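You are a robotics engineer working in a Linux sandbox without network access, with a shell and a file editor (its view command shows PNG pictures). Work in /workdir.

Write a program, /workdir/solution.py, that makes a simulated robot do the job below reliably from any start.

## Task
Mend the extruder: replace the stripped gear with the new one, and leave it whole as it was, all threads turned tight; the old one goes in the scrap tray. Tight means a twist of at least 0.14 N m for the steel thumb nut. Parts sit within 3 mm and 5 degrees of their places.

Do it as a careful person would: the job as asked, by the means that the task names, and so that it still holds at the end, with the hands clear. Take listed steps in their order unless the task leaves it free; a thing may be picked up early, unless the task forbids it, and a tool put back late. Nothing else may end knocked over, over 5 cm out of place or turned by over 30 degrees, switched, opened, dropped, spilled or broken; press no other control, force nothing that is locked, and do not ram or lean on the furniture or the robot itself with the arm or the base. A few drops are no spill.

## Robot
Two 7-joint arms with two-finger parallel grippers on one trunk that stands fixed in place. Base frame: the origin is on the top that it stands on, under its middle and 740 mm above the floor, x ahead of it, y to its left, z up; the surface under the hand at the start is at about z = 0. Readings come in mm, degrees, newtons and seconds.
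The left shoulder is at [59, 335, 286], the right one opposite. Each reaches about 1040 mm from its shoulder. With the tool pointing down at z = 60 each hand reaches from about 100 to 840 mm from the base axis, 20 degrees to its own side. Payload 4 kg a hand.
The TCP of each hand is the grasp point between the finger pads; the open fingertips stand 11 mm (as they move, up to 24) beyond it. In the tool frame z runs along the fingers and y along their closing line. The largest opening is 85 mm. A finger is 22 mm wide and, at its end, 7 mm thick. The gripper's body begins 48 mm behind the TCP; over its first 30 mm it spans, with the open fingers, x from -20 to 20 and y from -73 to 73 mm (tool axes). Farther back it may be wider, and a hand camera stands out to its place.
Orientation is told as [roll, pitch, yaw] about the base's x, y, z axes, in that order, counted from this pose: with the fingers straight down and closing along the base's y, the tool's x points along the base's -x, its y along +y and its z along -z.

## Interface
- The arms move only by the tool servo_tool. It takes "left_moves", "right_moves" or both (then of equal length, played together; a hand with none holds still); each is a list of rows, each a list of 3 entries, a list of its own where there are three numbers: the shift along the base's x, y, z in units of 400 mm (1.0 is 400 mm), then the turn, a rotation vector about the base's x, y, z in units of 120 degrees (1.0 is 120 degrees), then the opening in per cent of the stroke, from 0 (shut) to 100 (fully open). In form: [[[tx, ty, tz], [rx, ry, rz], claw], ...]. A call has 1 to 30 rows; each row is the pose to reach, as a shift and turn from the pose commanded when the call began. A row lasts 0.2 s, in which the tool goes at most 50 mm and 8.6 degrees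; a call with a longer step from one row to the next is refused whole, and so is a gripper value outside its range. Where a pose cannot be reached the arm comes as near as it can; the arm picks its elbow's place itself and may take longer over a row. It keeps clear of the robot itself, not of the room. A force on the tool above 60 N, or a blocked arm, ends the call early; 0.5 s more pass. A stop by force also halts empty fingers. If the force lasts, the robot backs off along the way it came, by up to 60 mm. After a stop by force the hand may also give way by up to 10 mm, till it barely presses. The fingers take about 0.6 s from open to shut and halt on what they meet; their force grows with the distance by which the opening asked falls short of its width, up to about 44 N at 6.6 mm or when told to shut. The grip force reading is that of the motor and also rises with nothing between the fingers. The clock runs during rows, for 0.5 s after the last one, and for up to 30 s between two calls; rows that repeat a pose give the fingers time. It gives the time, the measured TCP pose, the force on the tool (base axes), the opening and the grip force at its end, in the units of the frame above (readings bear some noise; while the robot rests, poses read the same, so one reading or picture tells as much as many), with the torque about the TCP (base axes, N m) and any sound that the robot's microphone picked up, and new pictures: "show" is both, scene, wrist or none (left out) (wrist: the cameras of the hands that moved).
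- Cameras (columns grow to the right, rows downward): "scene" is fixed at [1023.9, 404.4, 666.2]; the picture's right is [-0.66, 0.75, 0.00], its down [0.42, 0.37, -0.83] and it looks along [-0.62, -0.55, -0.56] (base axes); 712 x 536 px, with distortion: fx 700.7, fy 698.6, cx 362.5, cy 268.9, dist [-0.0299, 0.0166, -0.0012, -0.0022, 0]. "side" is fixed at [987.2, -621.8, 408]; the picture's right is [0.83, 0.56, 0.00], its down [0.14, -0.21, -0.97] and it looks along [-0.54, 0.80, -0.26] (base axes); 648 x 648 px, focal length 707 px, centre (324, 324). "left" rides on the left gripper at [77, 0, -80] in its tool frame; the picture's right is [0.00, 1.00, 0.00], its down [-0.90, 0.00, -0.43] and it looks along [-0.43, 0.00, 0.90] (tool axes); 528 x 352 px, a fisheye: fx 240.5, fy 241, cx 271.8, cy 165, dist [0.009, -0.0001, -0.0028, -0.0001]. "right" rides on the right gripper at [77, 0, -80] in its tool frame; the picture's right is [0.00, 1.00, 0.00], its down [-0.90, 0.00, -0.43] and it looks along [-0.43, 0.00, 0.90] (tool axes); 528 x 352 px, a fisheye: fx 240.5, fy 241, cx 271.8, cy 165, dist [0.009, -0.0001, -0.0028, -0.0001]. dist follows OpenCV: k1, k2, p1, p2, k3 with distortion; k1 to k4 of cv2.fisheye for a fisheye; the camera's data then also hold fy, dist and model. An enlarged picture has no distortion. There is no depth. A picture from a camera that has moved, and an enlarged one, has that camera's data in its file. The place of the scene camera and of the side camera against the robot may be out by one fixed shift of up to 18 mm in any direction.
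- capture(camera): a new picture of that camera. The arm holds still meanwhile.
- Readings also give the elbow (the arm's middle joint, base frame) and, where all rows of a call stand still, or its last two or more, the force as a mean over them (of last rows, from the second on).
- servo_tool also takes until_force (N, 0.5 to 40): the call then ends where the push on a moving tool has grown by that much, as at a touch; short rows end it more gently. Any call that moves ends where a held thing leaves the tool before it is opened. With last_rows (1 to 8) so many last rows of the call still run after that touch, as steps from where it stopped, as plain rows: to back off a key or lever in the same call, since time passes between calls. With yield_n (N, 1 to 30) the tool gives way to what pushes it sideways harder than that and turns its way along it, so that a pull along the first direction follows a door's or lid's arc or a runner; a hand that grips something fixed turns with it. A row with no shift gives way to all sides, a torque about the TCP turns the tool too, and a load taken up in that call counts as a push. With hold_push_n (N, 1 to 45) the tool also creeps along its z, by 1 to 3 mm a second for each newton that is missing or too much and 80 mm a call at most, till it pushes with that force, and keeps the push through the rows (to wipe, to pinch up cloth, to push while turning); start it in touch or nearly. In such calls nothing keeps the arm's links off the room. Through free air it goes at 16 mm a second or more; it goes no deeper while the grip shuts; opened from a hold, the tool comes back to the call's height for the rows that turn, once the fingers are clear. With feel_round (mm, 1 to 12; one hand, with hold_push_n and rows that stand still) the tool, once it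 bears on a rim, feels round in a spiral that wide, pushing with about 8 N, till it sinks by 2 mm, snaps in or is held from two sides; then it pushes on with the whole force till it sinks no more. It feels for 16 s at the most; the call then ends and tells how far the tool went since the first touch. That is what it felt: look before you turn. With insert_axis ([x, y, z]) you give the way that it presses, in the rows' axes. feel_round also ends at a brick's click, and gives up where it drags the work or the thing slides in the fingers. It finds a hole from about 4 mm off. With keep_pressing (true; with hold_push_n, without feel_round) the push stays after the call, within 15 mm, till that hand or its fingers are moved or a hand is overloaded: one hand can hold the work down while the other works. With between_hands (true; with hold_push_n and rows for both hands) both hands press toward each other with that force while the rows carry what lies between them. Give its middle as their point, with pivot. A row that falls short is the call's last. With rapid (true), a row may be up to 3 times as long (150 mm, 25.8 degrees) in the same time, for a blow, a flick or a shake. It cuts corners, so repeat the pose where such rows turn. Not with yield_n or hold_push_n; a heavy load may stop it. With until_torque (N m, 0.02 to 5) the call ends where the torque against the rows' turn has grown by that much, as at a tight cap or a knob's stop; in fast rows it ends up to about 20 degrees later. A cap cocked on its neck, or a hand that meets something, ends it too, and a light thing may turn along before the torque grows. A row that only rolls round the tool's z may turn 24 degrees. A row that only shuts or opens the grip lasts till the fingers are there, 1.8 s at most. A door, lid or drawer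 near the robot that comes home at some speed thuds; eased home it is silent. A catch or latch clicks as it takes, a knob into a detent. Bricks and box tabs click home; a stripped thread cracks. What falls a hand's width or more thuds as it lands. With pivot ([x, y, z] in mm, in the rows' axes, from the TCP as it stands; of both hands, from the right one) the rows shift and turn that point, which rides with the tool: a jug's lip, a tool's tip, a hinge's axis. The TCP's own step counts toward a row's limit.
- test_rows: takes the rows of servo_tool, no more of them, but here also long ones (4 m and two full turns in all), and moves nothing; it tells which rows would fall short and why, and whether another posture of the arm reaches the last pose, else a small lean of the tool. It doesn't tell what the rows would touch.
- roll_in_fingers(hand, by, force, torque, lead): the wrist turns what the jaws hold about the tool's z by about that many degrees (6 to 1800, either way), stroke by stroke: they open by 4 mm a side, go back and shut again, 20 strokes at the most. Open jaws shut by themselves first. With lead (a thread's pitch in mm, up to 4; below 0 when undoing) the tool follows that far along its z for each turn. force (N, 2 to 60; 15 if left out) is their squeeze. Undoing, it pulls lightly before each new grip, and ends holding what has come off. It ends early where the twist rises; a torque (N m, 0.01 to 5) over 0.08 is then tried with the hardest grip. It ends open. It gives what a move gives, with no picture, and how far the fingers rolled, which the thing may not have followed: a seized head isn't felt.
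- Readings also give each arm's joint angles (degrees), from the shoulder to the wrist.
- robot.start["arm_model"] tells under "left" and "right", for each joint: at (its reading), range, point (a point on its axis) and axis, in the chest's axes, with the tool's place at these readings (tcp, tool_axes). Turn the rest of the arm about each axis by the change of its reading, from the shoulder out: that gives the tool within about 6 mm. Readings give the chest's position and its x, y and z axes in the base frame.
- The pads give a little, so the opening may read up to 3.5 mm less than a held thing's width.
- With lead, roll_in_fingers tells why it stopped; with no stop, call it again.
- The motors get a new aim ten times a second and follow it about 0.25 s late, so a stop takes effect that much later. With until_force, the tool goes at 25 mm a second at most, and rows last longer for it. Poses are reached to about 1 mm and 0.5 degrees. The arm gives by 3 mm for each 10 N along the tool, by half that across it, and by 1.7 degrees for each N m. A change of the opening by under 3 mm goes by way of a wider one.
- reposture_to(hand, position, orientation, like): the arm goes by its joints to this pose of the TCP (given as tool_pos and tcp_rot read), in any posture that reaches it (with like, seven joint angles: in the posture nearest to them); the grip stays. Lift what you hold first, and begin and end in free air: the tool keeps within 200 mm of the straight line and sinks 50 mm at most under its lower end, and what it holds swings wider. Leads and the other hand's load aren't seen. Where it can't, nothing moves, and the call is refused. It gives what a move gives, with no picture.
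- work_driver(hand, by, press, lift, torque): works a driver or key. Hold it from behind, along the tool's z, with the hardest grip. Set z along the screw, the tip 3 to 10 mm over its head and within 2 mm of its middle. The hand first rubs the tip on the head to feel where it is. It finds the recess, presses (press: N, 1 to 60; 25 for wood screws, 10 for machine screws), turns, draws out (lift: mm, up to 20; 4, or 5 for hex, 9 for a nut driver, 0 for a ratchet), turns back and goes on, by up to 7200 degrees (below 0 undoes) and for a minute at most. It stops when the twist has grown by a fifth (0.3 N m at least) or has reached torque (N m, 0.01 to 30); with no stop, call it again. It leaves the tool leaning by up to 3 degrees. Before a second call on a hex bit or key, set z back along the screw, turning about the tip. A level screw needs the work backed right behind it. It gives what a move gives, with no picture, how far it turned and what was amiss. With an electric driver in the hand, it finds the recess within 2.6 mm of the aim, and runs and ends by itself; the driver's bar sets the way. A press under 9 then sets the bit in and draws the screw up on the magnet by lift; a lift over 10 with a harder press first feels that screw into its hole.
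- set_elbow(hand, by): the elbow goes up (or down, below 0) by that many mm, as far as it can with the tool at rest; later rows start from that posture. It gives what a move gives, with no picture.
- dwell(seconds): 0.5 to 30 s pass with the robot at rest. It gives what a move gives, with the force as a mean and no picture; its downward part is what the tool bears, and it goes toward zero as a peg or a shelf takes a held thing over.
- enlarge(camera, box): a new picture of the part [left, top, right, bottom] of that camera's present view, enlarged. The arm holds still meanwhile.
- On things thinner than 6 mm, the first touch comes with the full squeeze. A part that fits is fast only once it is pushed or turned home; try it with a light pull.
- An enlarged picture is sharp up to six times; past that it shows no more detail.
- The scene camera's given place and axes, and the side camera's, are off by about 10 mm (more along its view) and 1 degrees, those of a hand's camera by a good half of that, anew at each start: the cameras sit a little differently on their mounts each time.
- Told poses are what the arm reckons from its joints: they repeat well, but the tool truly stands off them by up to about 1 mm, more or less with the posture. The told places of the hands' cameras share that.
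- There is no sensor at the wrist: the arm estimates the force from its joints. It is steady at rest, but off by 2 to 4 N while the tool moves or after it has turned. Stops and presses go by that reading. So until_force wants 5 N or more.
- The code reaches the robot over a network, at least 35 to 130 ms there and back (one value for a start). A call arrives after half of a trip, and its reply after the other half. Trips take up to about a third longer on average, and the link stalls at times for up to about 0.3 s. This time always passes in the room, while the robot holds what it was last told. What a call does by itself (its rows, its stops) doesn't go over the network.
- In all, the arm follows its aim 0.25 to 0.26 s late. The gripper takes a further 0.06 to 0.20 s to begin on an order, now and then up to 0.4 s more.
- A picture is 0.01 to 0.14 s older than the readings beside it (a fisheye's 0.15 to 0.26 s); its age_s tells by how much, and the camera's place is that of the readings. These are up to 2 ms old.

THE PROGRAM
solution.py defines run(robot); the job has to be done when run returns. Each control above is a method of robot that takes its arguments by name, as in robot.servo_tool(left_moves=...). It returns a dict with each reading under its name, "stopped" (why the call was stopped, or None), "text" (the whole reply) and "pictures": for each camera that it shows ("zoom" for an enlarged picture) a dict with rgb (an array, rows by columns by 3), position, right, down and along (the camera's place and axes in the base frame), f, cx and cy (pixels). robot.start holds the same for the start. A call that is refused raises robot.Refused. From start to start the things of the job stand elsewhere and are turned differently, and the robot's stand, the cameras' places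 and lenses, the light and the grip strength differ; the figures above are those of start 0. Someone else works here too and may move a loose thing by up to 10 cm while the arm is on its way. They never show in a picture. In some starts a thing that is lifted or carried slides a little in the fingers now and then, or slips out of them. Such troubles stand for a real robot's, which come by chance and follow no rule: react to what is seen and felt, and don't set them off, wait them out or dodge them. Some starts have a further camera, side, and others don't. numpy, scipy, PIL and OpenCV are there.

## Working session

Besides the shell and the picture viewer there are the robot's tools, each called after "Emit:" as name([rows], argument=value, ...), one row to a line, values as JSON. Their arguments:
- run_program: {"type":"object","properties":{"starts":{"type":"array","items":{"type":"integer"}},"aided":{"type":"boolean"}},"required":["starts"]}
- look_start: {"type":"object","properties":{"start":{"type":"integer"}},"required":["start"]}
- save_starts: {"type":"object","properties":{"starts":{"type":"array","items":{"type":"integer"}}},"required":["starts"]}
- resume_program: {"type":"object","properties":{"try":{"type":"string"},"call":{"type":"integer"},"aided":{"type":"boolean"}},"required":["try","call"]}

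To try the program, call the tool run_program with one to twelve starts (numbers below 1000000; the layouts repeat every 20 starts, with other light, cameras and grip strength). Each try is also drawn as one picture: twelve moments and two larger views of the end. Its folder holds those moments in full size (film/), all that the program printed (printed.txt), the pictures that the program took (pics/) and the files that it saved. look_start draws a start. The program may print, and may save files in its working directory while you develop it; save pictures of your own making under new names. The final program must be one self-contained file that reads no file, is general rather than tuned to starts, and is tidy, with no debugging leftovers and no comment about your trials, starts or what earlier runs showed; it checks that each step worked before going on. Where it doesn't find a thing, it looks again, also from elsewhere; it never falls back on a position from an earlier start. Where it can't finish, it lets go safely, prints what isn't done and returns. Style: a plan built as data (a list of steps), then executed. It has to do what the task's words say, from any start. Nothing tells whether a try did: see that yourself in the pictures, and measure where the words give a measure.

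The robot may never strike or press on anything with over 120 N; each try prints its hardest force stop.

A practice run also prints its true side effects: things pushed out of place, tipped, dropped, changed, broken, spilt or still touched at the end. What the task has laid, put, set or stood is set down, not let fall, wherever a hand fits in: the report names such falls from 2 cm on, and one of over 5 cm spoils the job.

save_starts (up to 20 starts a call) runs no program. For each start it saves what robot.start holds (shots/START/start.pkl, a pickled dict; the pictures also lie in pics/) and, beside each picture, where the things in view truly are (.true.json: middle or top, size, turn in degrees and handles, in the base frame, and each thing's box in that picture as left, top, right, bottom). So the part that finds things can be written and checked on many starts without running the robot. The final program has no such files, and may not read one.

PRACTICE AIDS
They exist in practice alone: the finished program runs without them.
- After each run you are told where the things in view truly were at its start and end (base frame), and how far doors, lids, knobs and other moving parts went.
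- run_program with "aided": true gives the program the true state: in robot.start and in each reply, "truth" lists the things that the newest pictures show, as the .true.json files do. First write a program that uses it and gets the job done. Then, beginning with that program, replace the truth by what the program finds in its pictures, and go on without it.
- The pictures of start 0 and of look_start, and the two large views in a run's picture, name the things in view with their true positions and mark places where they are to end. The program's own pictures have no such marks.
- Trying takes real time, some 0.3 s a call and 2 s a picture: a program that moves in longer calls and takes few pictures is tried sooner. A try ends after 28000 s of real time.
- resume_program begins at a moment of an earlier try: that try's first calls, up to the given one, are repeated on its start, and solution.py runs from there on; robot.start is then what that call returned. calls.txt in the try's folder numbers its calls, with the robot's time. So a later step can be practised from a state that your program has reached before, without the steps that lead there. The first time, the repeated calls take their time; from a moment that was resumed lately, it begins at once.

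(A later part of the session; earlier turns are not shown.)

```bash
cd /workdir && wc -l src/*.py && cat lg.sh build.py
```

```text
   87 src/a_head.py
  154 src/b_models.py
  253 src/c_vision.py
  103 src/d_arm.py
  341 src/e_bench.py
  266 src/f_job.py
   72 src/z_dev.py
 1276 total
#!/bin/bash
# lg.sh run fromstep tostep [all]
awk -v a=$2 -v b=$3 '/^STEP/{s=$2} s>=a&&s<=b' runs/$1*/log.txt | grep -v 'fit .* r[25] .*[0-9]s$^' | ( [ "$4" = all ] && cat || grep -v '^    \.' ) | sed -e 's/  */ /g; s/\[ /[/g; s/ \]/]/g; s/ax\[-*0\. -*0\.\]//g; s/servo //; s/(right hand)//; s/the commanded pose.*//; s/until_force/uf/' | cut -c1-${W:-200}
import sys
# usage: build.py final | dev [until] [resume state]
src=''.join(open(f'/workdir/src/{f}.py').read() for f in ('a_head','b_models','c_vision','d_arm','e_bench','f_job'))
if sys.argv[1]!='final':
    until=int(sys.argv[2]) if len(sys.argv)>2 else 99
    src+='\nUNTIL=%d\nRESUME=%r\n'%(until,sys.argv[3] if len(sys.argv)>3 and sys.argv[3]!='-' else None)+open('/workdir/src/z_dev.py').read()
    if len(sys.argv)>4: src+=open(sys.argv[4]).read()
compile(src,'s','exec');open('/workdir/solution.py','w').write(src);print(len(src.split('\n')),'lines')
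```

```bash
cd /workdir && cat src/a_head.py src/b_models.py src/c_vision.py
```

```text
"""Mend the extruder: take it apart, swap the stripped gear for the new one, and build it up again.

One hand does the work. Its camera is first calibrated on the label of the cover. Parts are then
measured by fitting edge models to enlarged pictures: before each grip, in the fingers, and after
each step. Lengths are in mm, angles in degrees, and poses are 4 x 4 matrices in the base frame.
"""
import itertools
from dataclasses import dataclass, replace

import cv2
import numpy as np
from scipy.optimize import least_squares
from scipy.spatial.transform import Rotation


# ---------------------------------------------------------------- geometry

def turn(vector):
    return Rotation.from_rotvec(vector, degrees=True).as_matrix()


def turn_vector(matrix):
    return Rotation.from_matrix(matrix[:3, :3]).as_rotvec(degrees=True)


def pose(place=(0, 0, 0), yaw=0.0, axes=None):
    result = np.eye(4)
    result[:3, :3] = turn([0, 0, yaw]) if axes is None else axes
    result[:3, 3] = place
    return result


def apply(frame, points):
    return np.asarray(points, float) @ frame[:3, :3].T + frame[:3, 3]


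def inverse(frame):
    return np.linalg.inv(frame)


def shifted(frame, shift):
    return pose(shift) @ frame


def at_height(frame, z):
    return shifted(frame, [0, 0, z - frame[2, 3]])


def yaw_of(frame):
    return np.degrees(np.arctan2(-frame[0, 1], frame[1, 1]))


def tilt_of(frame):
    return np.degrees(np.arccos(np.clip(frame[2, 2], -1, 1)))


def wrap(angle, period=360.0):
    return (angle + period / 2) % period - period / 2


def apart(a, b):
    """Level distance between two poses."""
    return np.linalg.norm(a[:2, 3] - b[:2, 3])


def unit(vectors):
    return vectors / (np.linalg.norm(vectors, axis=-1, keepdims=True) + 1e-9)


def span(reach, step):
    count = int(round(reach / step))
    return np.arange(-count, count + 1) * float(step)


def grid(x=(0,), y=(0,), z=(0,), rx=(0,), ry=(0,), rz=(0,)):
    return np.stack(np.meshgrid(x, y, z, rx, ry, rz, indexing="ij"), -1).reshape(-1, 6).astype(float)


def varied(frame, changes, pivot):
    """The pose shifted and turned by each row of changes, in the axes of pivot and about its origin."""
    changes = np.asarray(changes, float)
    steps = np.tile(np.eye(4), changes.shape[:-1] + (1, 1))
    steps[..., :3, :3] = turn(changes[..., 3:])
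    steps[..., :3, 3] = changes[..., :3]
    return pivot @ steps @ (inverse(pivot) @ frame)


# ---------------------------------------------------------------- shapes

@dataclass
class Prism:
    """An upright prism on a rectangle with round corners. Without height it is a mark or a hole's rim."""
    half_x: float
    half_y: float
    corner: float
    low: float
    high: float
    x: float = 0.0
    y: float = 0.0
    teeth: int = 0
    sides: bool = False
    weight: float = 1.0

    def distance(self, points):
        """Signed distance of points from the solid."""
        dx = np.abs(points[..., 0] - self.x) - self.half_x + self.corner
        dy = np.abs(points[..., 1] - self.y) - self.half_y + self.corner
        level = np.hypot(np.maximum(dx, 0), np.maximum(dy, 0)) + np.minimum(np.maximum(dx, dy), 0) - self.corner
        upright = np.maximum(self.low - points[..., 2], points[..., 2] - self.high)
        return np.hypot(np.maximum(level, 0), np.maximum(upright, 0)) + np.minimum(np.maximum(level, upright), 0)

    def outline(self, z, fine=True):
        """Evenly spaced points round the outline at a height, and their tangents."""
        if self.teeth and fine:
            phase = np.array([-0.36, -0.14, 0.14, 0.36])
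            radius = np.tile(self.half_x + np.array([-1.0, 0.8, 0.8, -1.0]), self.teeth)
            angle = (np.arange(self.teeth)[:, None] + phase).ravel() * 2 * np.pi / self.teeth
            corners = np.c_[radius * np.cos(angle), radius * np.sin(angle)]
        else:
            angle = np.radians((np.arange(4)[:, None] * 90 + np.linspace(0.01, 89.99, 24)).ravel())
            rays = np.c_[np.cos(angle), np.sin(angle)]
            ring = rays * self.corner + np.sign(rays) * [self.half_x - self.corner, self.half_y - self.corner]
            ring = np.vstack([ring, ring[:1]])
            along = np.r_[0, np.cumsum(np.linalg.norm(np.diff(ring, axis=0), axis=1))]
            stops = np.linspace(0, along[-1], int(20 + along[-1] / 3), endpoint=False)
            stops = (stops[:, None] + [0.0, 0.1]).ravel()
            corners = np.c_[np.interp(stops, along, ring[:, 0]), np.interp(stops, along, ring[:, 1])]
        corners = np.c_[corners + [self.x, self.y], np.full(len(corners), z)]
        following = np.roll(corners, -1, axis=0)
        every = 1 if self.teeth and fine else 2
        return ((corners + following) / 2)[::every], unit(following - corners)[::every]

    def edges(self, eye, fine):
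        """The rim that faces the eye and, if asked for, the two side lines of a round prism."""
        points, tangents = self.outline(self.high if eye[2] > (self.low + self.high) / 2 else self.low, fine)
        if self.sides:
            across = unit(np.array([eye[1] - self.y, self.x - eye[0], 0])) * self.half_x
            axis = np.array([[self.x, self.y, z] for z in np.arange(self.high - 1.5, self.low, -1.5)])
            points = np.vstack([points, axis + across, axis - across])
            tangents = np.vstack([tangents, np.tile([0, 0, 1.0], (2 * len(axis), 1))])
        return points, tangents


def disc(radius, low, high, x=0.0, y=0.0, **options):
    return Prism(radius, radius, radius, low, high, x, y, **options)


def moved(shape, x, y):
    return [replace(prism, x=prism.x + x, y=prism.y + y) for prism in shape]


def top_of(shape):
    return max(prism.high for prism in shape)


def hull(shape):
    return np.vstack([prism.outline(z, False)[0] for prism in shape for z in (prism.low, prism.high)])


def clearance(points, solids):
    """The least distance of points from any of the (shape, pose) pairs."""
    local = [(shape, apply(inverse(frame), points)) for shape, frame in solids]
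    return min(prism.distance(near).min() for shape, near in local for prism in shape)


BOARD_Z = 9.0
TRAY_FLOOR = 4.0
PLATE_Z = 55.0
GEAR_Z = 56.7
COVER_Z = 77.0
NUT_Z = 86.0
THREAD_START_Z = 91.0
PIN_TOP = 73.8
STUD_TOP = 93.0
PITCH = 0.8
PIN = (0.0, 12.0)
STUDS = ((14.0, -39.0), (-14.0, 39.0))

# Edges as the camera sees them. A part's origin is the middle of its foot; the motor's lies on the table.
LABEL = [Prism(6.07, 22.07, 0.1, 9.2, 9.2, weight=1.5)]
COVER = [Prism(21, 47, 6, 0, 9)] + LABEL + [disc(3.25, 9, 9, *stud) for stud in STUDS]
HOUSING = ([Prism(26, 48, 5, 0, 22), disc(8.05, 22, 22, *PIN, weight=1.5)]
           + [disc(3.25, 22, 22, *stud) for stud in STUDS])
GEAR = [disc(16.25, 0, 5, teeth=40), disc(6.42, 5, 18.5), disc(2.38, 18.5, 18.5, weight=1.5)]
NUT = [disc(10.2, 4, 13), disc(3.42, 13, 13, weight=2.0)]
TRAY = [Prism(40, 50, 1, 22, 22), Prism(37, 47, 1, 22, 22)]
PIN_POST = [disc(2.05, 56.3, PIN_TOP - 1.5, sides=True), disc(1.15, PIN_TOP, PIN_TOP), disc(5.05, PLATE_Z, 56.3)]
STUD_POST = [disc(2.47, COVER_Z, STUD_TOP - 1, sides=True), disc(1.57, STUD_TOP, STUD_TOP, weight=1.5)]
MOTOR = ([Prism(29, 49, 5, 52, 54.2, weight=1.5)] + moved(PIN_POST, *PIN)
         + [prism for stud in STUDS for prism in moved(STUD_POST, *stud)])

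# Solids that the hand keeps clear of.
BOARD = Prism(140, 230, 1, -500, 500)
MOTOR_BODY = ([Prism(30, 50, 3, 0, PLATE_Z), Prism(40, 40, 1, 0, 15, y=-10), disc(5.5, 0, 63, y=-10)]
              + [disc(2.5, 0, STUD_TOP, *stud) for stud in STUDS])
TRAY_BODY = [wall for side in (-1, 1)
             for wall in (Prism(40, 2, 1, 0, 22, y=48 * side), Prism(2, 50, 1, 0, 22, x=38 * side))]
LEAFLET_X = -165.0
LEAFLET_BODY = [Prism(100, 260, 1, 0, z + 25, x=-260 - z / 2) for z in range(0, 200, 25)]


@dataclass(eq=False)
class Part:
    name: str
    shape: list
    body: list
    period: float = 0.0         # it looks the same after this turn; 0 if round
    width: float = 0.0          # across the grip
    grip_z: float = 0.0         # the fingertips' height over its foot
    seat: tuple = None          # its place on the motor
    posts: tuple = ()           # the posts that it goes over
    depth_error: float = 1.6    # how far out one view may be on its height
    frame: np.ndarray = None    # where it was last seen

    def top(self, frame=None):
        return apply(self.frame if frame is None else frame, [0, 0, top_of(self.shape)])

    def post_top(self):
        return PIN_TOP if self.shape is GEAR else STUD_TOP

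    def grip(self, yaw, pitch=0.0):
        """The tool's pose on the part."""
        tips = pose([0, 0, self.grip_z + 11 * abs(np.sin(np.radians(pitch)))], yaw) @ pose(axes=turn([0, pitch, 0]))
        return tips @ DOWN @ pose([0, 0, -fingertip(self.width)])


def list_parts():
    gear = dict(shape=GEAR, body=[disc(17, 0, 5), disc(6.5, 0, 18.5)], width=13, grip_z=6.8,
                seat=(*PIN, GEAR_Z), posts=(PIN,), depth_error=4)
    nut = dict(shape=NUT, body=[disc(11, 0, 13)], width=22, grip_z=1.8, depth_error=9)
    parts = [Part("motor", MOTOR, MOTOR_BODY, 360, seat=(0, 0, 0)),
             Part("old gear", **gear),
             Part("new gear", **gear),
             Part("housing", HOUSING, [Prism(26, 59, 5, 0, 22)], 360, 52, 4.0, (0, 0, PLATE_Z), STUDS),
             Part("cover", COVER, COVER[:1], 180, 42, 1.6, (0, 0, COVER_Z), STUDS),
             Part("first nut", **nut, seat=(*STUDS[0], NUT_Z), posts=STUDS[:1]),
             Part("second nut", **nut, seat=(*STUDS[1], NUT_Z), posts=STUDS[1:]),
             Part("tray", TRAY, TRAY_BODY, 180, depth_error=4)]
    return {part.name: part for part in parts}


# ---------------------------------------------------------------- the hand's build

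DOWN = pose(axes=np.diag([-1.0, 1.0, -1.0]))
TOLD_MOUNT = pose([77, 0, -80], axes=turn([0, -25.49, 0]) @ turn([0, 0, 90]))
STROKE = 85.0
WRIST = 309.5
ARM_LENGTH = 715.0
YAW_LOW, YAW_HIGH = -310.0, 25.0
WORK_YAW = -90.0


def hand_pose(place, yaw, lean=(0, 0, 0)):
    return pose(place, axes=turn(lean) @ turn([0, 0, yaw])) @ DOWN


def yaw_and_lean(tool):
    """The inverse of hand_pose, with the yaw in the wrist's range."""
    up = -tool[:3, 2]
    lean = unit(np.cross([0, 0, 1], up)) * np.degrees(np.arccos(np.clip(up[2], -1, 1)))
    middle = (YAW_LOW + YAW_HIGH) / 2
    return middle + wrap(yaw_of(turn(lean).T @ tool[:3, :3]) - middle), lean


def fingertip(opening):
    """How far the fingertips stand beyond the TCP."""
    return float(np.interp(opening, [0, 22, 42, 52, 65, 75, 85], [24.2, 24.0, 22.6, 21.2, 18.4, 15.3, 11.0]))


def finger_shape(opening):
    """What hides things from the hand's camera."""
    tip = fingertip(opening)
    shape = [Prism(20, 73, 1, -110, tip - 47)]
    for side in (-1, 1):
        shape += [Prism(11.4, 3.8, 0.1, tip - 50, tip - 2, y=side * (opening / 2 + 3.4)),
                  Prism(9, 6.5, 0.1, tip - 50, tip - 6, y=side * (opening / 2 + 7)),
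                  Prism(14, 16, 0.1, tip - 60, tip - 32, y=side * (opening / 2 + 16))]
    return shape


def hand_points(opening):
    """Points on the fingers, the gripper's body and the camera, in the tool frame."""
    return hull(finger_shape(opening)[1:] + [Prism(20, 73, 1, -78, -48), Prism(40, 25, 1, -105, -62, x=60)])


# ---------------------------------------------------------------- seeing

def told_tool(picture):
    """The tool's pose as the data of a hand camera's picture tell it."""
    axes = Rotation.from_matrix(np.c_[picture["right"], picture["down"], picture["along"]]).as_matrix()
    return pose(picture["position"], axes=axes) @ inverse(TOLD_MOUNT)


def sample(image, pixels):
    return cv2.remap(image, np.ascontiguousarray(pixels, np.float32), None, cv2.INTER_LINEAR)


def doubled(tangents):
    """The doubled angle of the normals to 2-D tangents, as unit vectors."""
    x, y = tangents[..., 0], tangents[..., 1]
    size = x * x + y * y + 1e-12
    return np.stack([(y * y - x * x) / size, -2 * x * y / size], -1)


class View:
    """A picture without distortion, with the pose of its camera."""

    def __init__(self, picture, tool, mount=TOLD_MOUNT, fingers=()):
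        self.rgb = np.asarray(picture["rgb"], np.float32)
        self.focal = float(picture["f"])
        self.centre = np.array([picture["cx"] - 0.5, picture["cy"] - 0.5], np.float32)
        self.tool = tool
        self.camera = tool @ mount
        self.fingers = fingers
        self.fields = {}

    def pixels(self, local):
        return local[..., :2] / np.maximum(local[..., 2:], 1) * self.focal + self.centre

    def project(self, frame, points):
        return self.pixels(apply(inverse(self.camera) @ frame, points))

    def scale(self, frame):
        """Pixels to a millimetre at a pose."""
        return self.focal / max((inverse(self.camera) @ frame)[2, 3], 50.0)

    def field(self, blur):
        """Edge directions as doubled angles, with the edges' strength in units of the picture's grain."""
        level = max(0, int(round(2 * np.log2(blur))))
        if level not in self.fields:
            blur = 2 ** (level / 2)
            smooth = cv2.GaussianBlur(self.rgb, (0, 0), blur)
            gx, gy = (cv2.Sobel(smooth, cv2.CV_32F, dx, 1 - dx, scale=blur / 8) for dx in (1, 0))
            tensor = np.dstack([(gx * gx - gy * gy).sum(2), 2 * (gx * gy).sum(2)])
            size = np.linalg.norm(tensor, axis=2, keepdims=True)
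            grain = float(np.clip(8 * np.median(size), 8, 40))
            self.fields[level] = tensor / grain, tensor / (size + grain)
        return self.fields[level]

    def edges(self, shape, frame, fine=True, around=(), everywhere=False):
        """Points, tangents and weights of the shape's edges that can be seen from here."""
        eye = (inverse(frame) @ self.camera)[:3, 3]
        parts = [prism.edges(eye, fine) for prism in shape]
        points, tangents = (np.vstack(column) for column in zip(*parts))
        weights = np.concatenate([np.full(len(part[0]), prism.weight * (0.4 if prism.teeth and fine else 1))
                                  for prism, part in zip(shape, parts)])
        rays = points[:, None] + unit(eye - points)[:, None] * np.r_[0.6, 1.5:110:2][:, None]
        blockers = [(shape, rays)]
        seen = weights > 0
        if not everywhere:
            blockers += [(solid, apply(inverse(place) @ frame, rays))
                         for solid, place in [(self.fingers, self.tool), *around]]
            pixels = self.project(frame, points)
            seen &= ((pixels > 3) & (pixels < np.array(self.rgb.shape[1::-1]) - 4)).all(1)
        for solid, local in blockers:
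            for prism in solid:
                if prism.high > prism.low:
                    seen &= prism.distance(local).min(1) > -0.15
        return points[seen], tangents[seen], weights[seen]

    def match(self, edges, frames, blur, least=0.0):
        """How well the picture's edges run along the model's, from -1 to 1, for each of many poses."""
        points, tangents, weights = (np.float32(column) for column in edges)
        if len(points) < 8:
            return np.zeros(len(frames))
        directions = self.field(blur)[1]
        scores = []
        for chunk in np.array_split(np.float32(inverse(self.camera) @ frames), len(frames) // 2000 + 1):
            axes = chunk[:, :3, :3].transpose(0, 2, 1)
            local = points @ axes + chunk[:, None, :3, 3]
            pixels = self.pixels(local)
            wanted = doubled(self.pixels(local + tangents @ axes) - pixels)
            scores.append(np.einsum("mnk,mnk->mn", sample(directions, pixels), wanted) @ weights)
        return np.concatenate(scores) / max(weights.sum(), least)

    def trace(self, edges, frame, reach):
        """For each model point, the picture's edge within reach across it: pixel, normal and trust."""
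        points, tangents, weights = edges
        scale = self.scale(frame)
        pixels = self.project(frame, points)
        along = unit(self.project(frame, points + 0.1 * tangents) - pixels)
        normals = np.c_[along[:, 1], -along[:, 0]]
        width = max(reach * scale, 1.5)
        offsets = span(width + 1, 1)
        strength = self.field(max(1.0, 0.15 * scale, width / 6))[0]
        profile = sample(strength, pixels[:, None] + normals[:, None] * offsets[:, None])
        profile = np.sqrt(np.maximum((profile * doubled(along)[:, None]).sum(2), 0))
        before, middle, after = profile[:, :-2], profile[:, 1:-1], profile[:, 2:]
        merit = np.where((middle >= before) & (middle > after), middle / (middle + 3), 0)
        best = (merit * np.exp(-(offsets[1:-1] / width) ** 2)).argmax(1)
        before, middle, after, merit = (a[np.arange(len(best)), best] for a in (before, middle, after, merit))
        between = np.clip(0.5 * (before - after) / np.minimum(before - 2 * middle + after, -1e-6), -0.5, 0.5)
        trust = weights * (merit > 0) * middle ** 2 / (middle ** 2 + 1)
        return pixels + normals * (offsets[best + 1] + between)[:, None], normals, trust

    def colour(self, frame, points):
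        return np.median(sample(self.rgb, self.project(frame, points)[None])[0], axis=0)


@dataclass
class Fit:
    frame: np.ndarray
    score: float


def refine(views, shape, start, freedom, reaches=(1.5, 0.8, 0.4, 0.3), pivot=None, fine=True, around=()):
    """Fit a pose to the edges near it. freedom tells how far each of its six values is likely to be out."""
    pivot = pose(apply(start, [0, 0, top_of(shape)])) if pivot is None else pivot
    freedom = np.asarray(freedom, float)
    free = np.flatnonzero(freedom)
    seen = [(view, view.edges(shape, start, fine, around)) for view in views]
    seen = [(view, edges) for view, edges in seen if len(edges[0]) >= 12]
    if not seen:
        return Fit(start, 0.0)
    change = np.zeros(6)
    for reach in reaches:
        frames = varied(start, change + np.vstack([np.zeros(6), 0.01 * np.eye(6)[free]]), pivot)
        rows, trusts = [], []
        for view, edges in seen:
            found, normals, trust = view.trace(edges, frames[0], reach)
            rows.append(np.stack([((view.project(frame, edges[0]) - found) * normals).sum(1) for frame in frames], 1)
                        / view.scale(start))
            trusts.append(trust)
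        rows, trust = np.vstack(rows), np.concatenate(trusts)
        errors, slopes = rows[:, 0], (rows[:, 1:] - rows[:, :1]) / 0.01
        prior = (0.3 / freedom[free]) ** 2
        step = np.zeros(len(free))
        for _ in range(6):
            weighted = slopes.T * (trust / (1 + ((errors + slopes @ step) / (0.4 * reach)) ** 2))
            step = -np.linalg.solve(weighted @ slopes + np.diag(prior), weighted @ errors + prior * change[free])
        change[free] += step
    frame = varied(start, change, pivot)
    least = 0.4 * views[0].edges(shape, frame, fine, everywhere=True)[2].sum()
    scores = [view.match(edges, frame[None], max(1.0, 0.2 * view.scale(frame)), least)[0] for view, edges in seen]
    return Fit(frame, float(np.mean(scores)))


def best_poses(view, shape, start, changes, grain, count, pivot=None, **options):
    """The most promising distinct poses among changes to a pose, judged on edges blurred to grain."""
    pivot = pose(apply(start, [0, 0, top_of(shape)])) if pivot is None else pivot
    edges = view.edges(shape, start, **options)
    limit = int(np.clip(4e6 / len(changes), 50, 250))
    if len(edges[0]) > limit:
        keep = np.linspace(0, len(edges[0]) - 1, limit).astype(int)
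        edges = [column[keep] for column in edges]
    frames = varied(start, changes, pivot)
    scores = view.match(edges, frames, max(1.0, 0.5 * grain * view.scale(start)))
    lever = np.r_[1, 1, 1, np.full(3, np.radians(shape[0].half_y))]
    fits = []
    while len(fits) < count and scores.max() > -1:
        best = scores.argmax()
        fits.append(Fit(frames[best], float(scores[best])))
        scores[np.linalg.norm((changes - changes[best]) * lever, axis=1) < 2.5 * grain] = -1
    return fits


def best_fit(fits):
    return max(fits, key=lambda fit: fit.score)


def locate(view, shape, start, changes, grain, freedom, pivot=None, count=4, **options):
    """Search the changes to a pose, then refine the most promising ones."""
    fits = best_poses(view, shape, start, changes, grain, count, pivot, **options)
    reaches = (1.2 * grain, 0.7 * grain, min(0.5, 0.5 * grain), 0.3)
    axes = np.eye(3) if pivot is None else pivot[:3, :3]
    return best_fit([refine([view], shape, fit.frame, freedom, reaches,
                            pose(apply(fit.frame, [0, 0, top_of(shape)]), axes=axes), **options) for fit in fits])


def calibrate(views, labels, mount):
    """The camera's mount and the cover's pose that agree best with the label as each view shows it."""
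    traces = []
    for view, label in zip(views, labels):
        edges = view.edges(LABEL, label)
        traces.append((edges[0], *view.trace(edges, label, 0.3)))

    def unpack(values):
        return (TOLD_MOUNT @ pose(values[:3], axes=turn(values[3:6])),
                pose([values[6], values[7], COVER_Z], values[8]))

    def errors(values):
        trial, cover = unpack(values)
        rows = [values[:3] / 6, values[3:6] / 0.5]
        for view, (points, found, normals, trust) in zip(views, traces):
            pixels = view.pixels(apply(inverse(view.tool @ trial) @ cover, points))
            rows.append(((pixels - found) * normals).sum(1) * np.sqrt(trust) / view.scale(cover) / 0.5)
        return np.concatenate(rows)

    offset = inverse(TOLD_MOUNT) @ mount
    first = np.r_[offset[:3, 3], turn_vector(offset), labels[0][:2, 3], yaw_of(labels[0])]
    result = least_squares(errors, first, loss="soft_l1")
    return (*unpack(result.x), 0.5 * float(np.sqrt(np.mean(result.fun[6:] ** 2))))
```

```bash
cd /workdir && cat src/d_arm.py src/e_bench.py
```

```text
# ---------------------------------------------------------------- the arm

class Trouble(Exception):
    """Something did not go as it was meant to."""


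STILL = (np.zeros(3), np.zeros(3))


class Arm:
    """One arm with its gripper and its camera."""

    def __init__(self, robot, hand):
        self.robot, self.hand = robot, hand
        self.shoulder = np.add(robot.start["chest position"], robot.start["arm_model"][hand]["point"][1])
        self.lens = robot.start["pictures"][hand]
        self.mount = TOLD_MOUNT
        self.picture_offset = np.zeros(3)
        self.claw = STROKE
        self.read(robot.dwell(seconds=0.5))
        self.aim = self.tool

    def read(self, reply):
        axes = Rotation.from_euler("xyz", reply[self.hand + "_tcp_rot"], degrees=True).as_matrix()
        self.tool = pose(reply[self.hand + "_tool_pos"], axes=axes) @ DOWN
        self.opening = reply[self.hand + "_opening"]
        self.wrist_angle = reply[self.hand + "_joint angles"][-1]
        return reply

    def yaw(self):
        """The hand's yaw, with the whole turns that its last joint has made."""
        about = self.wrist_angle - 140
        return about + wrap(yaw_and_lean(self.aim)[0] - about)

    def play(self, steps, **options):
        """Play (shift, turn) rows. Tells why they were stopped, if they were."""
        rows = [[(shift / 400).tolist(), (vector / 120).tolist(), 100 * self.claw / STROKE] for shift, vector in steps]
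        stopped = self.read(self.robot.servo_tool(**{self.hand + "_moves": rows}, **options))["stopped"]
        shift, vector = steps[-1]
        self.aim = self.tool if stopped else pose(self.aim[:3, 3] + shift, axes=turn(vector) @ self.aim[:3, :3])
        return stopped

    def slide(self, goal, pace, **options):
        """Go straight to a pose by so many mm a row, and come to rest."""
        while True:
            shift, vector = goal[:3, 3] - self.aim[:3, 3], turn_vector(goal @ inverse(self.aim))
            count = int(max(np.linalg.norm(shift) / pace, np.linalg.norm(vector) / 8.3)) + 1
            steps = [(shift * row / count, vector * row / count) for row in range(1, min(count, 28) + 1)]
            stopped = self.play(steps + steps[-1:] * 2, **options)
            if stopped or count <= 28:
                return stopped

    def roll_to(self, yaw, rise=0.0, claw=None):
        """Set the fingers, if asked to, and then turn about the tool's own axis."""
        first = [] if claw in (None, self.claw) else [STILL]
        self.claw = self.claw if claw is None else claw
        up, angle = -self.aim[:3, 2], yaw - self.yaw()
        shares = np.linspace(0, 1, int(abs(angle) / 23.95) + 2)[1:]
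        return self.play(first + [(up * rise * share, up * angle * share) for share in shares])

    def grip(self, opening):
        self.claw = opening
        self.play([STILL])

    def twist(self, **options):
        """Roll what is between the fingers. Tells what came of it."""
        reply = self.read(self.robot.roll_in_fingers(hand=self.hand, **options))
        self.aim = self.tool
        return reply["text"]

    def move(self, goal, pace=40.0):
        """Go to a pose through free air."""
        yaw = yaw_and_lean(goal)[0]
        stopped = self.roll_to(yaw) if abs(yaw - self.yaw()) > 50 else None
        stopped = stopped or self.slide(goal, pace)
        if stopped or np.linalg.norm(self.tool[:3, 3] - goal[:3, 3]) > 5:
            self.aim = self.tool
            raise Trouble(f"a move was cut short ({stopped or 'out of reach'})")
        drift = np.r_[self.tool[:3, 3] - goal[:3, 3], turn_vector(self.tool @ inverse(goal))]
        self.aim = varied(goal, 0.4 * drift, pose(goal[:3, 3]))

    def reaches(self, tool):
        return np.linalg.norm(apply(tool, [0, 0, -WRIST]) - self.shoulder) <= ARM_LENGTH

    def leaned(self, tool, angle, about):
        """The pose with the wrist leaned toward the shoulder, about a point."""
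        axis = unit(np.cross([0, 0, 1], self.shoulder - about))
        return varied(tool, np.r_[0, 0, 0, axis * angle], pose(about))

    def look(self, points, margin):
        """An enlarged view of the points, with a margin round them."""
        local = apply(inverse(self.tool @ self.mount), points)
        angles = np.arctan2(np.linalg.norm(local[:, :2], axis=1), local[:, 2])
        pixels = unit(local[:, :2]) * angles[:, None] * self.lens["f"] + [self.lens["cx"], self.lens["cy"]]
        size = np.array(self.lens["rgb"].shape[1::-1])
        half = np.ptp(pixels, axis=0).max() / 2 + margin * self.lens["f"] / np.linalg.norm(local.mean(0))
        half = int(np.clip(half, 44, size.min() // 2))
        middle = np.clip((pixels.min(0) + pixels.max(0)) / 2, half, size - half).astype(int)
        box = [*(middle - half).tolist(), *(middle + half).tolist()]
        picture = self.robot.enlarge(camera=self.hand, box=box)["pictures"]["zoom"]
        return View(picture, shifted(told_tool(picture), self.picture_offset), self.mount, finger_shape(self.opening))


# ---------------------------------------------------------------- finding and handling parts

SEEN = 0.4          # the least score of a part that is really there
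SURE = 0.58         # a score that mere likenesses do not reach
HIGH_Z = 285.0      # the hand clears everything on the table at this height,
CRUISE_Z = 112.0    # and everything on the board at this one
FINGER_ROOM = 13.0  # how much wider than a part the fingers open
TOUCH = 6.0         # in newtons
LEVEL = np.array([1, 1, 0, 0, 0, 1])


class Bench:
    """What is known of the parts, and the ways to find, pick up and put down any of them."""

    def __init__(self, robot):
        self.robot = robot
        self.arm = Arm(robot, "right")
        self.parts = list_parts()
        self.motor, self.tray = self.parts["motor"], self.parts["tray"]
        self.cruise_z = HIGH_Z
        self.held = None
        self.hold = None        # the held part's pose in the tool frame

    # ---- where things are

    def seat_of(self, part):
        return self.motor.frame @ pose(part.seat)

    def seated(self, part, play=1.6):
        if part.seat is None or part.frame is None or part is self.held or self.motor.frame is None:
            return False
        seat = self.seat_of(part)
        return apart(part.frame, seat) < 3 and abs(part.frame[2, 3] - seat[2, 3]) < play and tilt_of(part.frame) < 3

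    def in_tray(self, frame):
        if self.tray.frame is None:
            return False
        x, y, z = (inverse(self.tray.frame) @ frame)[:3, 3]
        return abs(x) < 25 and abs(y) < 35 and z < TRAY_FLOOR + 5

    def others(self, part):
        return [other for other in self.parts.values()
                if other not in (part, self.held) and other.frame is not None]

    def solids(self, part, beneath=0.0):
        """The other parts' bodies, but for those that end below a height."""
        return [(other.body, other.frame) for other in self.others(part) if other.top()[2] > beneath]

    def leaflet(self):
        return [(LEAFLET_BODY, pose(self.motor.frame[:3, 3]))]

    def screens(self, part):
        """What may hide some of a part."""
        return [(other.body, other.frame) for other in self.others(part) if self.seated(other)]

    def floors(self, part, frame):
        """The heights at which a part may rest near a pose."""
        if self.motor.frame is None or part.seat and apart(frame, self.seat_of(part)) < 6 or part is self.motor:
            return [part.seat[2]]
        if part is not self.tray and self.in_tray(at_height(frame, 0)):
            return [self.tray.frame[2, 3] + TRAY_FLOOR, BOARD_Z]
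        return [BOARD_Z, 0.0]

    # ---- moving about

    def load_points(self, opening):
        """Points on the hand and on what it holds, in the tool frame."""
        points = hand_points(opening)
        return np.vstack([points, apply(self.hold, hull(self.held.body))]) if self.held else points

    def raised(self, tool):
        """The pose lifted till the hand and its load clear the other things."""
        lowest = apply(tool, self.load_points(0))[:, 2].min()
        return shifted(tool, [0, 0, max(0.0, self.cruise_z - lowest)])

    def rise(self):
        goal = self.raised(self.arm.aim)
        if goal[2, 3] > self.arm.aim[2, 3] + 2:
            self.arm.move(goal, 25)

    def travel(self, tool):
        """Go over the other things to a place above a pose."""
        self.rise()
        self.arm.move(self.raised(tool))

    def stand_over(self, point, yaw, back, height=0.0):
        """Bring the camera over a point: the hand stands back from it by so much, and leans if it must."""
        tool = self.raised(hand_pose(point + [0, 0, height], yaw) @ pose([-back, 0, 0]))
        for angle in range(0, 50, 3):
            goal = self.raised(self.arm.leaned(tool, angle, point))
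            if self.arm.reaches(goal):
                return self.travel(goal)
        raise Trouble("a place is out of reach")

    def easiest(self, tools, opening, solids):
        """Of several poses for the hand, the number of the one that has room and is easiest for the arm."""
        points = hand_points(opening)
        costs = np.full(len(tools), np.inf)
        for number, tool in enumerate(tools):
            yaw, lean = yaw_and_lean(tool)
            effort = abs(yaw - WORK_YAW) / 40 + np.linalg.norm(lean) / 2
            if effort - 10 < costs.min() and -280 < yaw < 5 and self.arm.reaches(self.raised(tool)):
                room = clearance(apply(tool, points), solids + self.leaflet())
                costs[number] = effort - min(room, 10) if room > 1 else np.inf
        if np.isinf(costs.min()):
            raise Trouble("there is no room for the hand")
        return int(costs.argmin())

    # ---- finding parts

    def look_at(self, part, frame, margin=12.0):
        return self.arm.look(apply(frame, hull(part.shape)), margin)

    def fit_near(self, view, part, guess, reach, loose=False):
        """The part as one view shows it, within reach of a guess. If loose, its height and tilt are open too."""
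        around = self.screens(part)

        def fit_among(start, changes, grain, freedom):
            fit = locate(view, part.shape, start, changes, grain, freedom, fine=False, around=around)
            if part.shape is GEAR:
                phases = grid(span(0.8, 0.4), span(0.8, 0.4), rz=span(4, 1))
                fit = locate(view, GEAR, fit.frame, phases, 0.6, freedom, count=2, around=around)
            return fit

        grain = float(np.clip(reach / 8, 0.7, 2.0))
        turns = span(max(3, reach / 2), 1.5) if part.period else [0]
        if part.period == 360 and loose:
            turns = np.r_[turns, turns + 180]
        fit = fit_among(guess, grid(span(reach, grain), span(reach, grain), rz=turns), grain, [3, 3, 5 * loose, 0, 0, 3])
        if loose and part.shape is not NUT and fit.score < 0.8:
            shifts = span(5, 1) if part.shape is GEAR else span(3, 1.5)
            leaning = fit_among(fit.frame, grid(shifts, shifts, rx=span(28, 4), ry=span(28, 4)), 1.0, [3, 3, 5, 4, 4, 3])
            if leaning.score > fit.score + 0.12:
                return leaning
        return fit

    def mistaken(self, view, part, frame):
        """Whether what was seen is a drawing on the leaflet, or another part of the same shape."""
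        if self.motor.frame is not None and frame[0, 3] < self.motor.frame[0, 3] + LEAFLET_X:
            return True
        if part.name == "new gear":
            red, _, blue = view.colour(frame, disc(11.5, 0, 5).outline(5)[0])
            if blue < 0.55 * red:
                return True
        return any(other.shape is part.shape and apart(other.frame, frame) < 8 for other in self.others(part))

    def measure(self, part, guess, yaw=WORK_YAW):
        """Look at a part from above, near a guess. Tells whether it is there."""
        self.stand_over(part.top(guess), yaw, 55)
        view = self.look_at(part, guess)
        fit = self.fit_near(view, part, guess, 10, loose=True)
        if fit.score < SEEN or self.mistaken(view, part, fit.frame):
            return False
        part.frame = fit.frame
        drop = min((fit.frame[2, 3] - floor for floor in self.floors(part, fit.frame)), key=abs)
        if abs(drop) < part.depth_error and tilt_of(fit.frame) < 3:
            toward = unit(view.camera[:3, 3] - part.top())
            top = part.top() - toward * drop / toward[2]
            level = pose(top - [0, 0, top_of(part.shape)], yaw_of(fit.frame))
            part.frame = refine([view], part.shape, level, 3 * LEVEL, (0.6, 0.4), around=self.screens(part)).frame
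        return True

    def spot(self, part, place):
        """The best likeness of a part in a wide view round a place, after a close look at it."""
        view = self.arm.look(place + hull([disc(125, 0, 0)]), 0)
        grain = float(np.clip(part.shape[0].half_y / 9, 1.5, 5))
        turns = np.arange(0, part.period, 8) if part.period else [0]
        changes = grid(span(130, grain), span(130, grain), rz=turns)
        likely = best_poses(view, part.shape, pose(place), changes, grain, 8, fine=False, everywhere=True)
        fits = [self.fit_near(view, part, fit.frame, grain) for fit in likely]
        fits = [fit for fit in fits if fit.score > 0.5 * SEEN and not self.mistaken(view, part, fit.frame)]
        best = Fit(None, 0.0)
        for fit in sorted(fits, key=lambda fit: -fit.score)[:2]:
            if best.score < SURE:
                close = self.look_at(part, fit.frame)
                fit = self.fit_near(close, part, fit.frame, 8, loose=True)
                best = best if self.mistaken(close, part, fit.frame) else best_fit([best, fit])
        return best

    def search(self, part, stations):
        """Likely poses of a part, seen from (place, yaw) stations: sure ones at once, doubtful ones at the end."""
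        doubtful = []
        for place, yaw in stations:
            self.stand_over(place, yaw, 35, 200)
            fit = self.spot(part, place)
            if fit.score > SURE:
                yield fit.frame, yaw
            elif fit.score > 0.8 * SEEN:
                doubtful.append((fit, yaw))
        for fit, yaw in sorted(doubtful, key=lambda pair: -pair[0].score):
            yield fit.frame, yaw

    def find(self, part):
        """Measure a part where it was last seen; if it is not there, search the board for it."""
        last = part.frame
        if last is not None and self.measure(part, last):
            return
        floor = part.seat[2] if self.seated(part) else BOARD_Z
        middle = at_height(self.motor.frame, floor)[:3, 3]
        stations = [(middle + [x, y, 0], yaw) for y in (0, 170, -170) for x, yaw in ((100, -180), (-70, 0))]
        if last is not None:
            stations = [(at_height(last, floor)[:3, 3], yaw) for yaw in (WORK_YAW, WORK_YAW - 160)] + stations
        if not any(self.measure(part, frame, yaw) for frame, yaw in self.search(part, stations)):
            raise Trouble(f"the {part.name} is not to be seen")

    # ---- handling parts

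    def pick(self, part):
        """Close the fingers on a part that has just been measured. Tells whether it sits square in them."""
        self.arm.claw = part.width + FINGER_ROOM
        yaws = (-90, 90) if part.period else np.arange(0, 360, 15) - yaw_of(part.frame)
        grips = [part.grip(yaw, pitch) for pitch in (0, -8, 8, -16, 16, -24, 24, -32, 32) for yaw in yaws]
        solids = self.solids(part, part.frame[2, 3] + 1)
        grip = grips[self.easiest([part.frame @ grip for grip in grips], self.arm.claw, solids)]
        hover = part.frame @ grip @ pose([0, 0, part.grip_z - top_of(part.shape) - 6])
        self.travel(hover)
        self.arm.move(hover, 20)
        fit = self.fit_near(self.look_at(part, part.frame, 6), part, part.frame, 3)
        if fit.score < 0.8 * SEEN:
            raise Trouble(f"the {part.name} is no longer where it was")
        part.frame = fit.frame if part.period else pose(fit.frame[:3, 3], axes=part.frame[:3, :3])
        if self.feel(part.frame @ grip, 4) > 1.5:
            raise Trouble(f"the fingers met something on their way to the {part.name}")
        self.arm.grip(0)
        self.held, self.hold = part, inverse(self.arm.tool) @ part.frame
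        if not self.holding():
            raise Trouble(f"the fingers did not get the {part.name}")
        view = self.look_at(part, part.frame, 6)
        self.hold = inverse(view.tool) @ self.fit_near(view, part, part.frame, 2).frame
        return tilt_of(part.frame) < 1 and tilt_of(grip @ DOWN) < 1

    def holding(self):
        return self.held is not None and abs(self.arm.opening - self.held.width) < 4

    def check_held(self):
        if not self.holding():
            raise Trouble(f"the {self.held.name} has slipped out of the fingers")

    def slid(self):
        """Look at the held part. Tells whether it has moved in the fingers."""
        part = self.held
        self.check_held()
        view = self.look_at(part, self.arm.tool @ self.hold, 8)
        expected = view.tool @ self.hold
        still = refine([view], part.shape, expected, 0.3 * LEVEL, (0.5, 0.3))
        changes = grid(span(9, 0.75), z=span(9, 0.75), ry=span(21, 3 if part.period == 0 else 1.5))
        pivot = pose(part.top(expected), axes=view.tool[:3, :3])
        free = locate(view, part.shape, expected, changes, 0.8, [2, 0.3, 2, 0, 3, 1], pivot)
        if apart(still.frame, expected) < 0.5 and still.score > free.score - 0.1:
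            return False
        if free.score < 0.7 * SEEN:
            raise Trouble(f"the {part.name} cannot be made out in the fingers")
        self.hold = inverse(view.tool) @ free.frame
        return True

    def feel(self, goal, pace, beyond=0.0):
        """Go gently to a pose, or a little beyond it, and stop at a touch. Tells how far short the tool is."""
        way = unit(goal[:3, 3] - self.arm.aim[:3, 3])
        for _ in range(4):
            before = self.arm.tool
            stopped = self.arm.slide(shifted(goal, way * beyond), pace, until_force=TOUCH)
            short = (goal[:3, 3] - self.arm.tool[:3, 3]) @ way
            if not stopped or short < 1 or (self.arm.tool[:3, 3] - before[:3, 3]) @ way < 1:
                break
        return short

    def let_go(self):
        part = self.held
        part.frame = self.arm.tool @ self.hold
        self.arm.grip(part.width + FINGER_ROOM)
        self.held = None
        self.arm.slide(self.arm.aim @ pose([0, 0, -top_of(part.shape)]), 10)
        self.rise()

    def put_down(self, places, gap):
        """Set the held part down at the easiest of some poses, feeling the way over the last gap."""
        part = self.held
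        points = self.load_points(part.width)
        tools = [self.arm.leaned(place @ inverse(self.hold), angle, place[:3, 3])
                 for angle in range(0, 30, 4) for place in places]
        tools = [shifted(tool, [0, 0, places[0][2, 3] - apply(tool, points)[:, 2].min()]) for tool in tools]
        goal = tools[self.easiest(tools, part.width + FINGER_ROOM, self.solids(part))]
        self.travel(goal)
        self.arm.move(shifted(goal, [0, 0, gap]), 25)
        short = self.feel(goal, 3, 4)
        self.check_held()
        if short > 10:
            raise Trouble(f"something is in the way of the {part.name}")
        self.let_go()
        part.frame = pose([*part.frame[:2, 3], places[0][2, 3]], yaw_of(part.frame))

    def level_pose(self, place, hand_yaw):
        """The held part's pose, level at a place, for a yaw of the hand."""
        return pose(place, yaw_of(hand_pose(place, hand_yaw) @ self.hold))

    def free_place(self, part, solids):
        """The nearest pose on the board with room for a part, and for the hand across it."""
        outline, grip = hull(part.body), part.grip(WORK_YAW)
        points = np.vstack([outline, apply(grip, hand_points(part.width + FINGER_ROOM))])
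        middles = np.array([[*frame[:2, 3], BOARD_Z] for _, frame in solids])
        offsets = sorted(grid(span(120, 10), span(210, 10), [BOARD_Z])[:, :3], key=np.linalg.norm)
        for room, yaw, offset in itertools.product((15, 10, 5), (0, 90, -90), offsets):
            place = pose(self.motor.frame[:3, 3] + offset, yaw)
            if (BOARD.distance(apply(inverse(self.motor.frame) @ place, outline)).max() < -5
                    and self.arm.reaches(at_height(place, CRUISE_Z + 20) @ grip) and not self.in_tray(place)
                    and clearance(middles, [(part.body, place)]) > room + 10
                    and clearance(apply(place, points), solids) > room
                    and clearance(apply(place, points), self.leaflet()) > 4):
                return place
        raise Trouble(f"there is no free place for the {part.name}")

    def berth(self, part):
        """A free place for a part that leaves room for the larger ones still to come off."""
        solids = self.solids(part)
        for larger in (self.parts["housing"], self.parts["cover"]):
            if larger.width > part.width and self.seated(larger):
                across = Prism(larger.width / 2 + 22, 12, 1, 0, 30)
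                solids.append((larger.body + [across], self.free_place(larger, solids)))
        return self.free_place(part, solids)

    def lay_aside(self, berth):
        self.put_down([self.level_pose(berth[:3, 3], WORK_YAW + yaw_of(berth))], 22)

    def free_hand(self):
        """After trouble: set down what is still held, and bring the open hand up."""
        part = self.held
        if part is not None:
            part.frame = self.arm.tool @ self.hold
            over_posts = apart(part.frame, self.seat_of(part)) < 3
            if not self.holding():
                self.held = None
                floor = part.seat[2] if over_posts else BOARD_Z
                part.frame = pose([*part.frame[:2, 3], floor], yaw_of(part.frame))
            elif over_posts and part.frame[2, 3] < part.post_top() - 1:
                self.let_go()
            else:
                self.rise()
                self.lay_aside(self.berth(part))
        self.rise()
```

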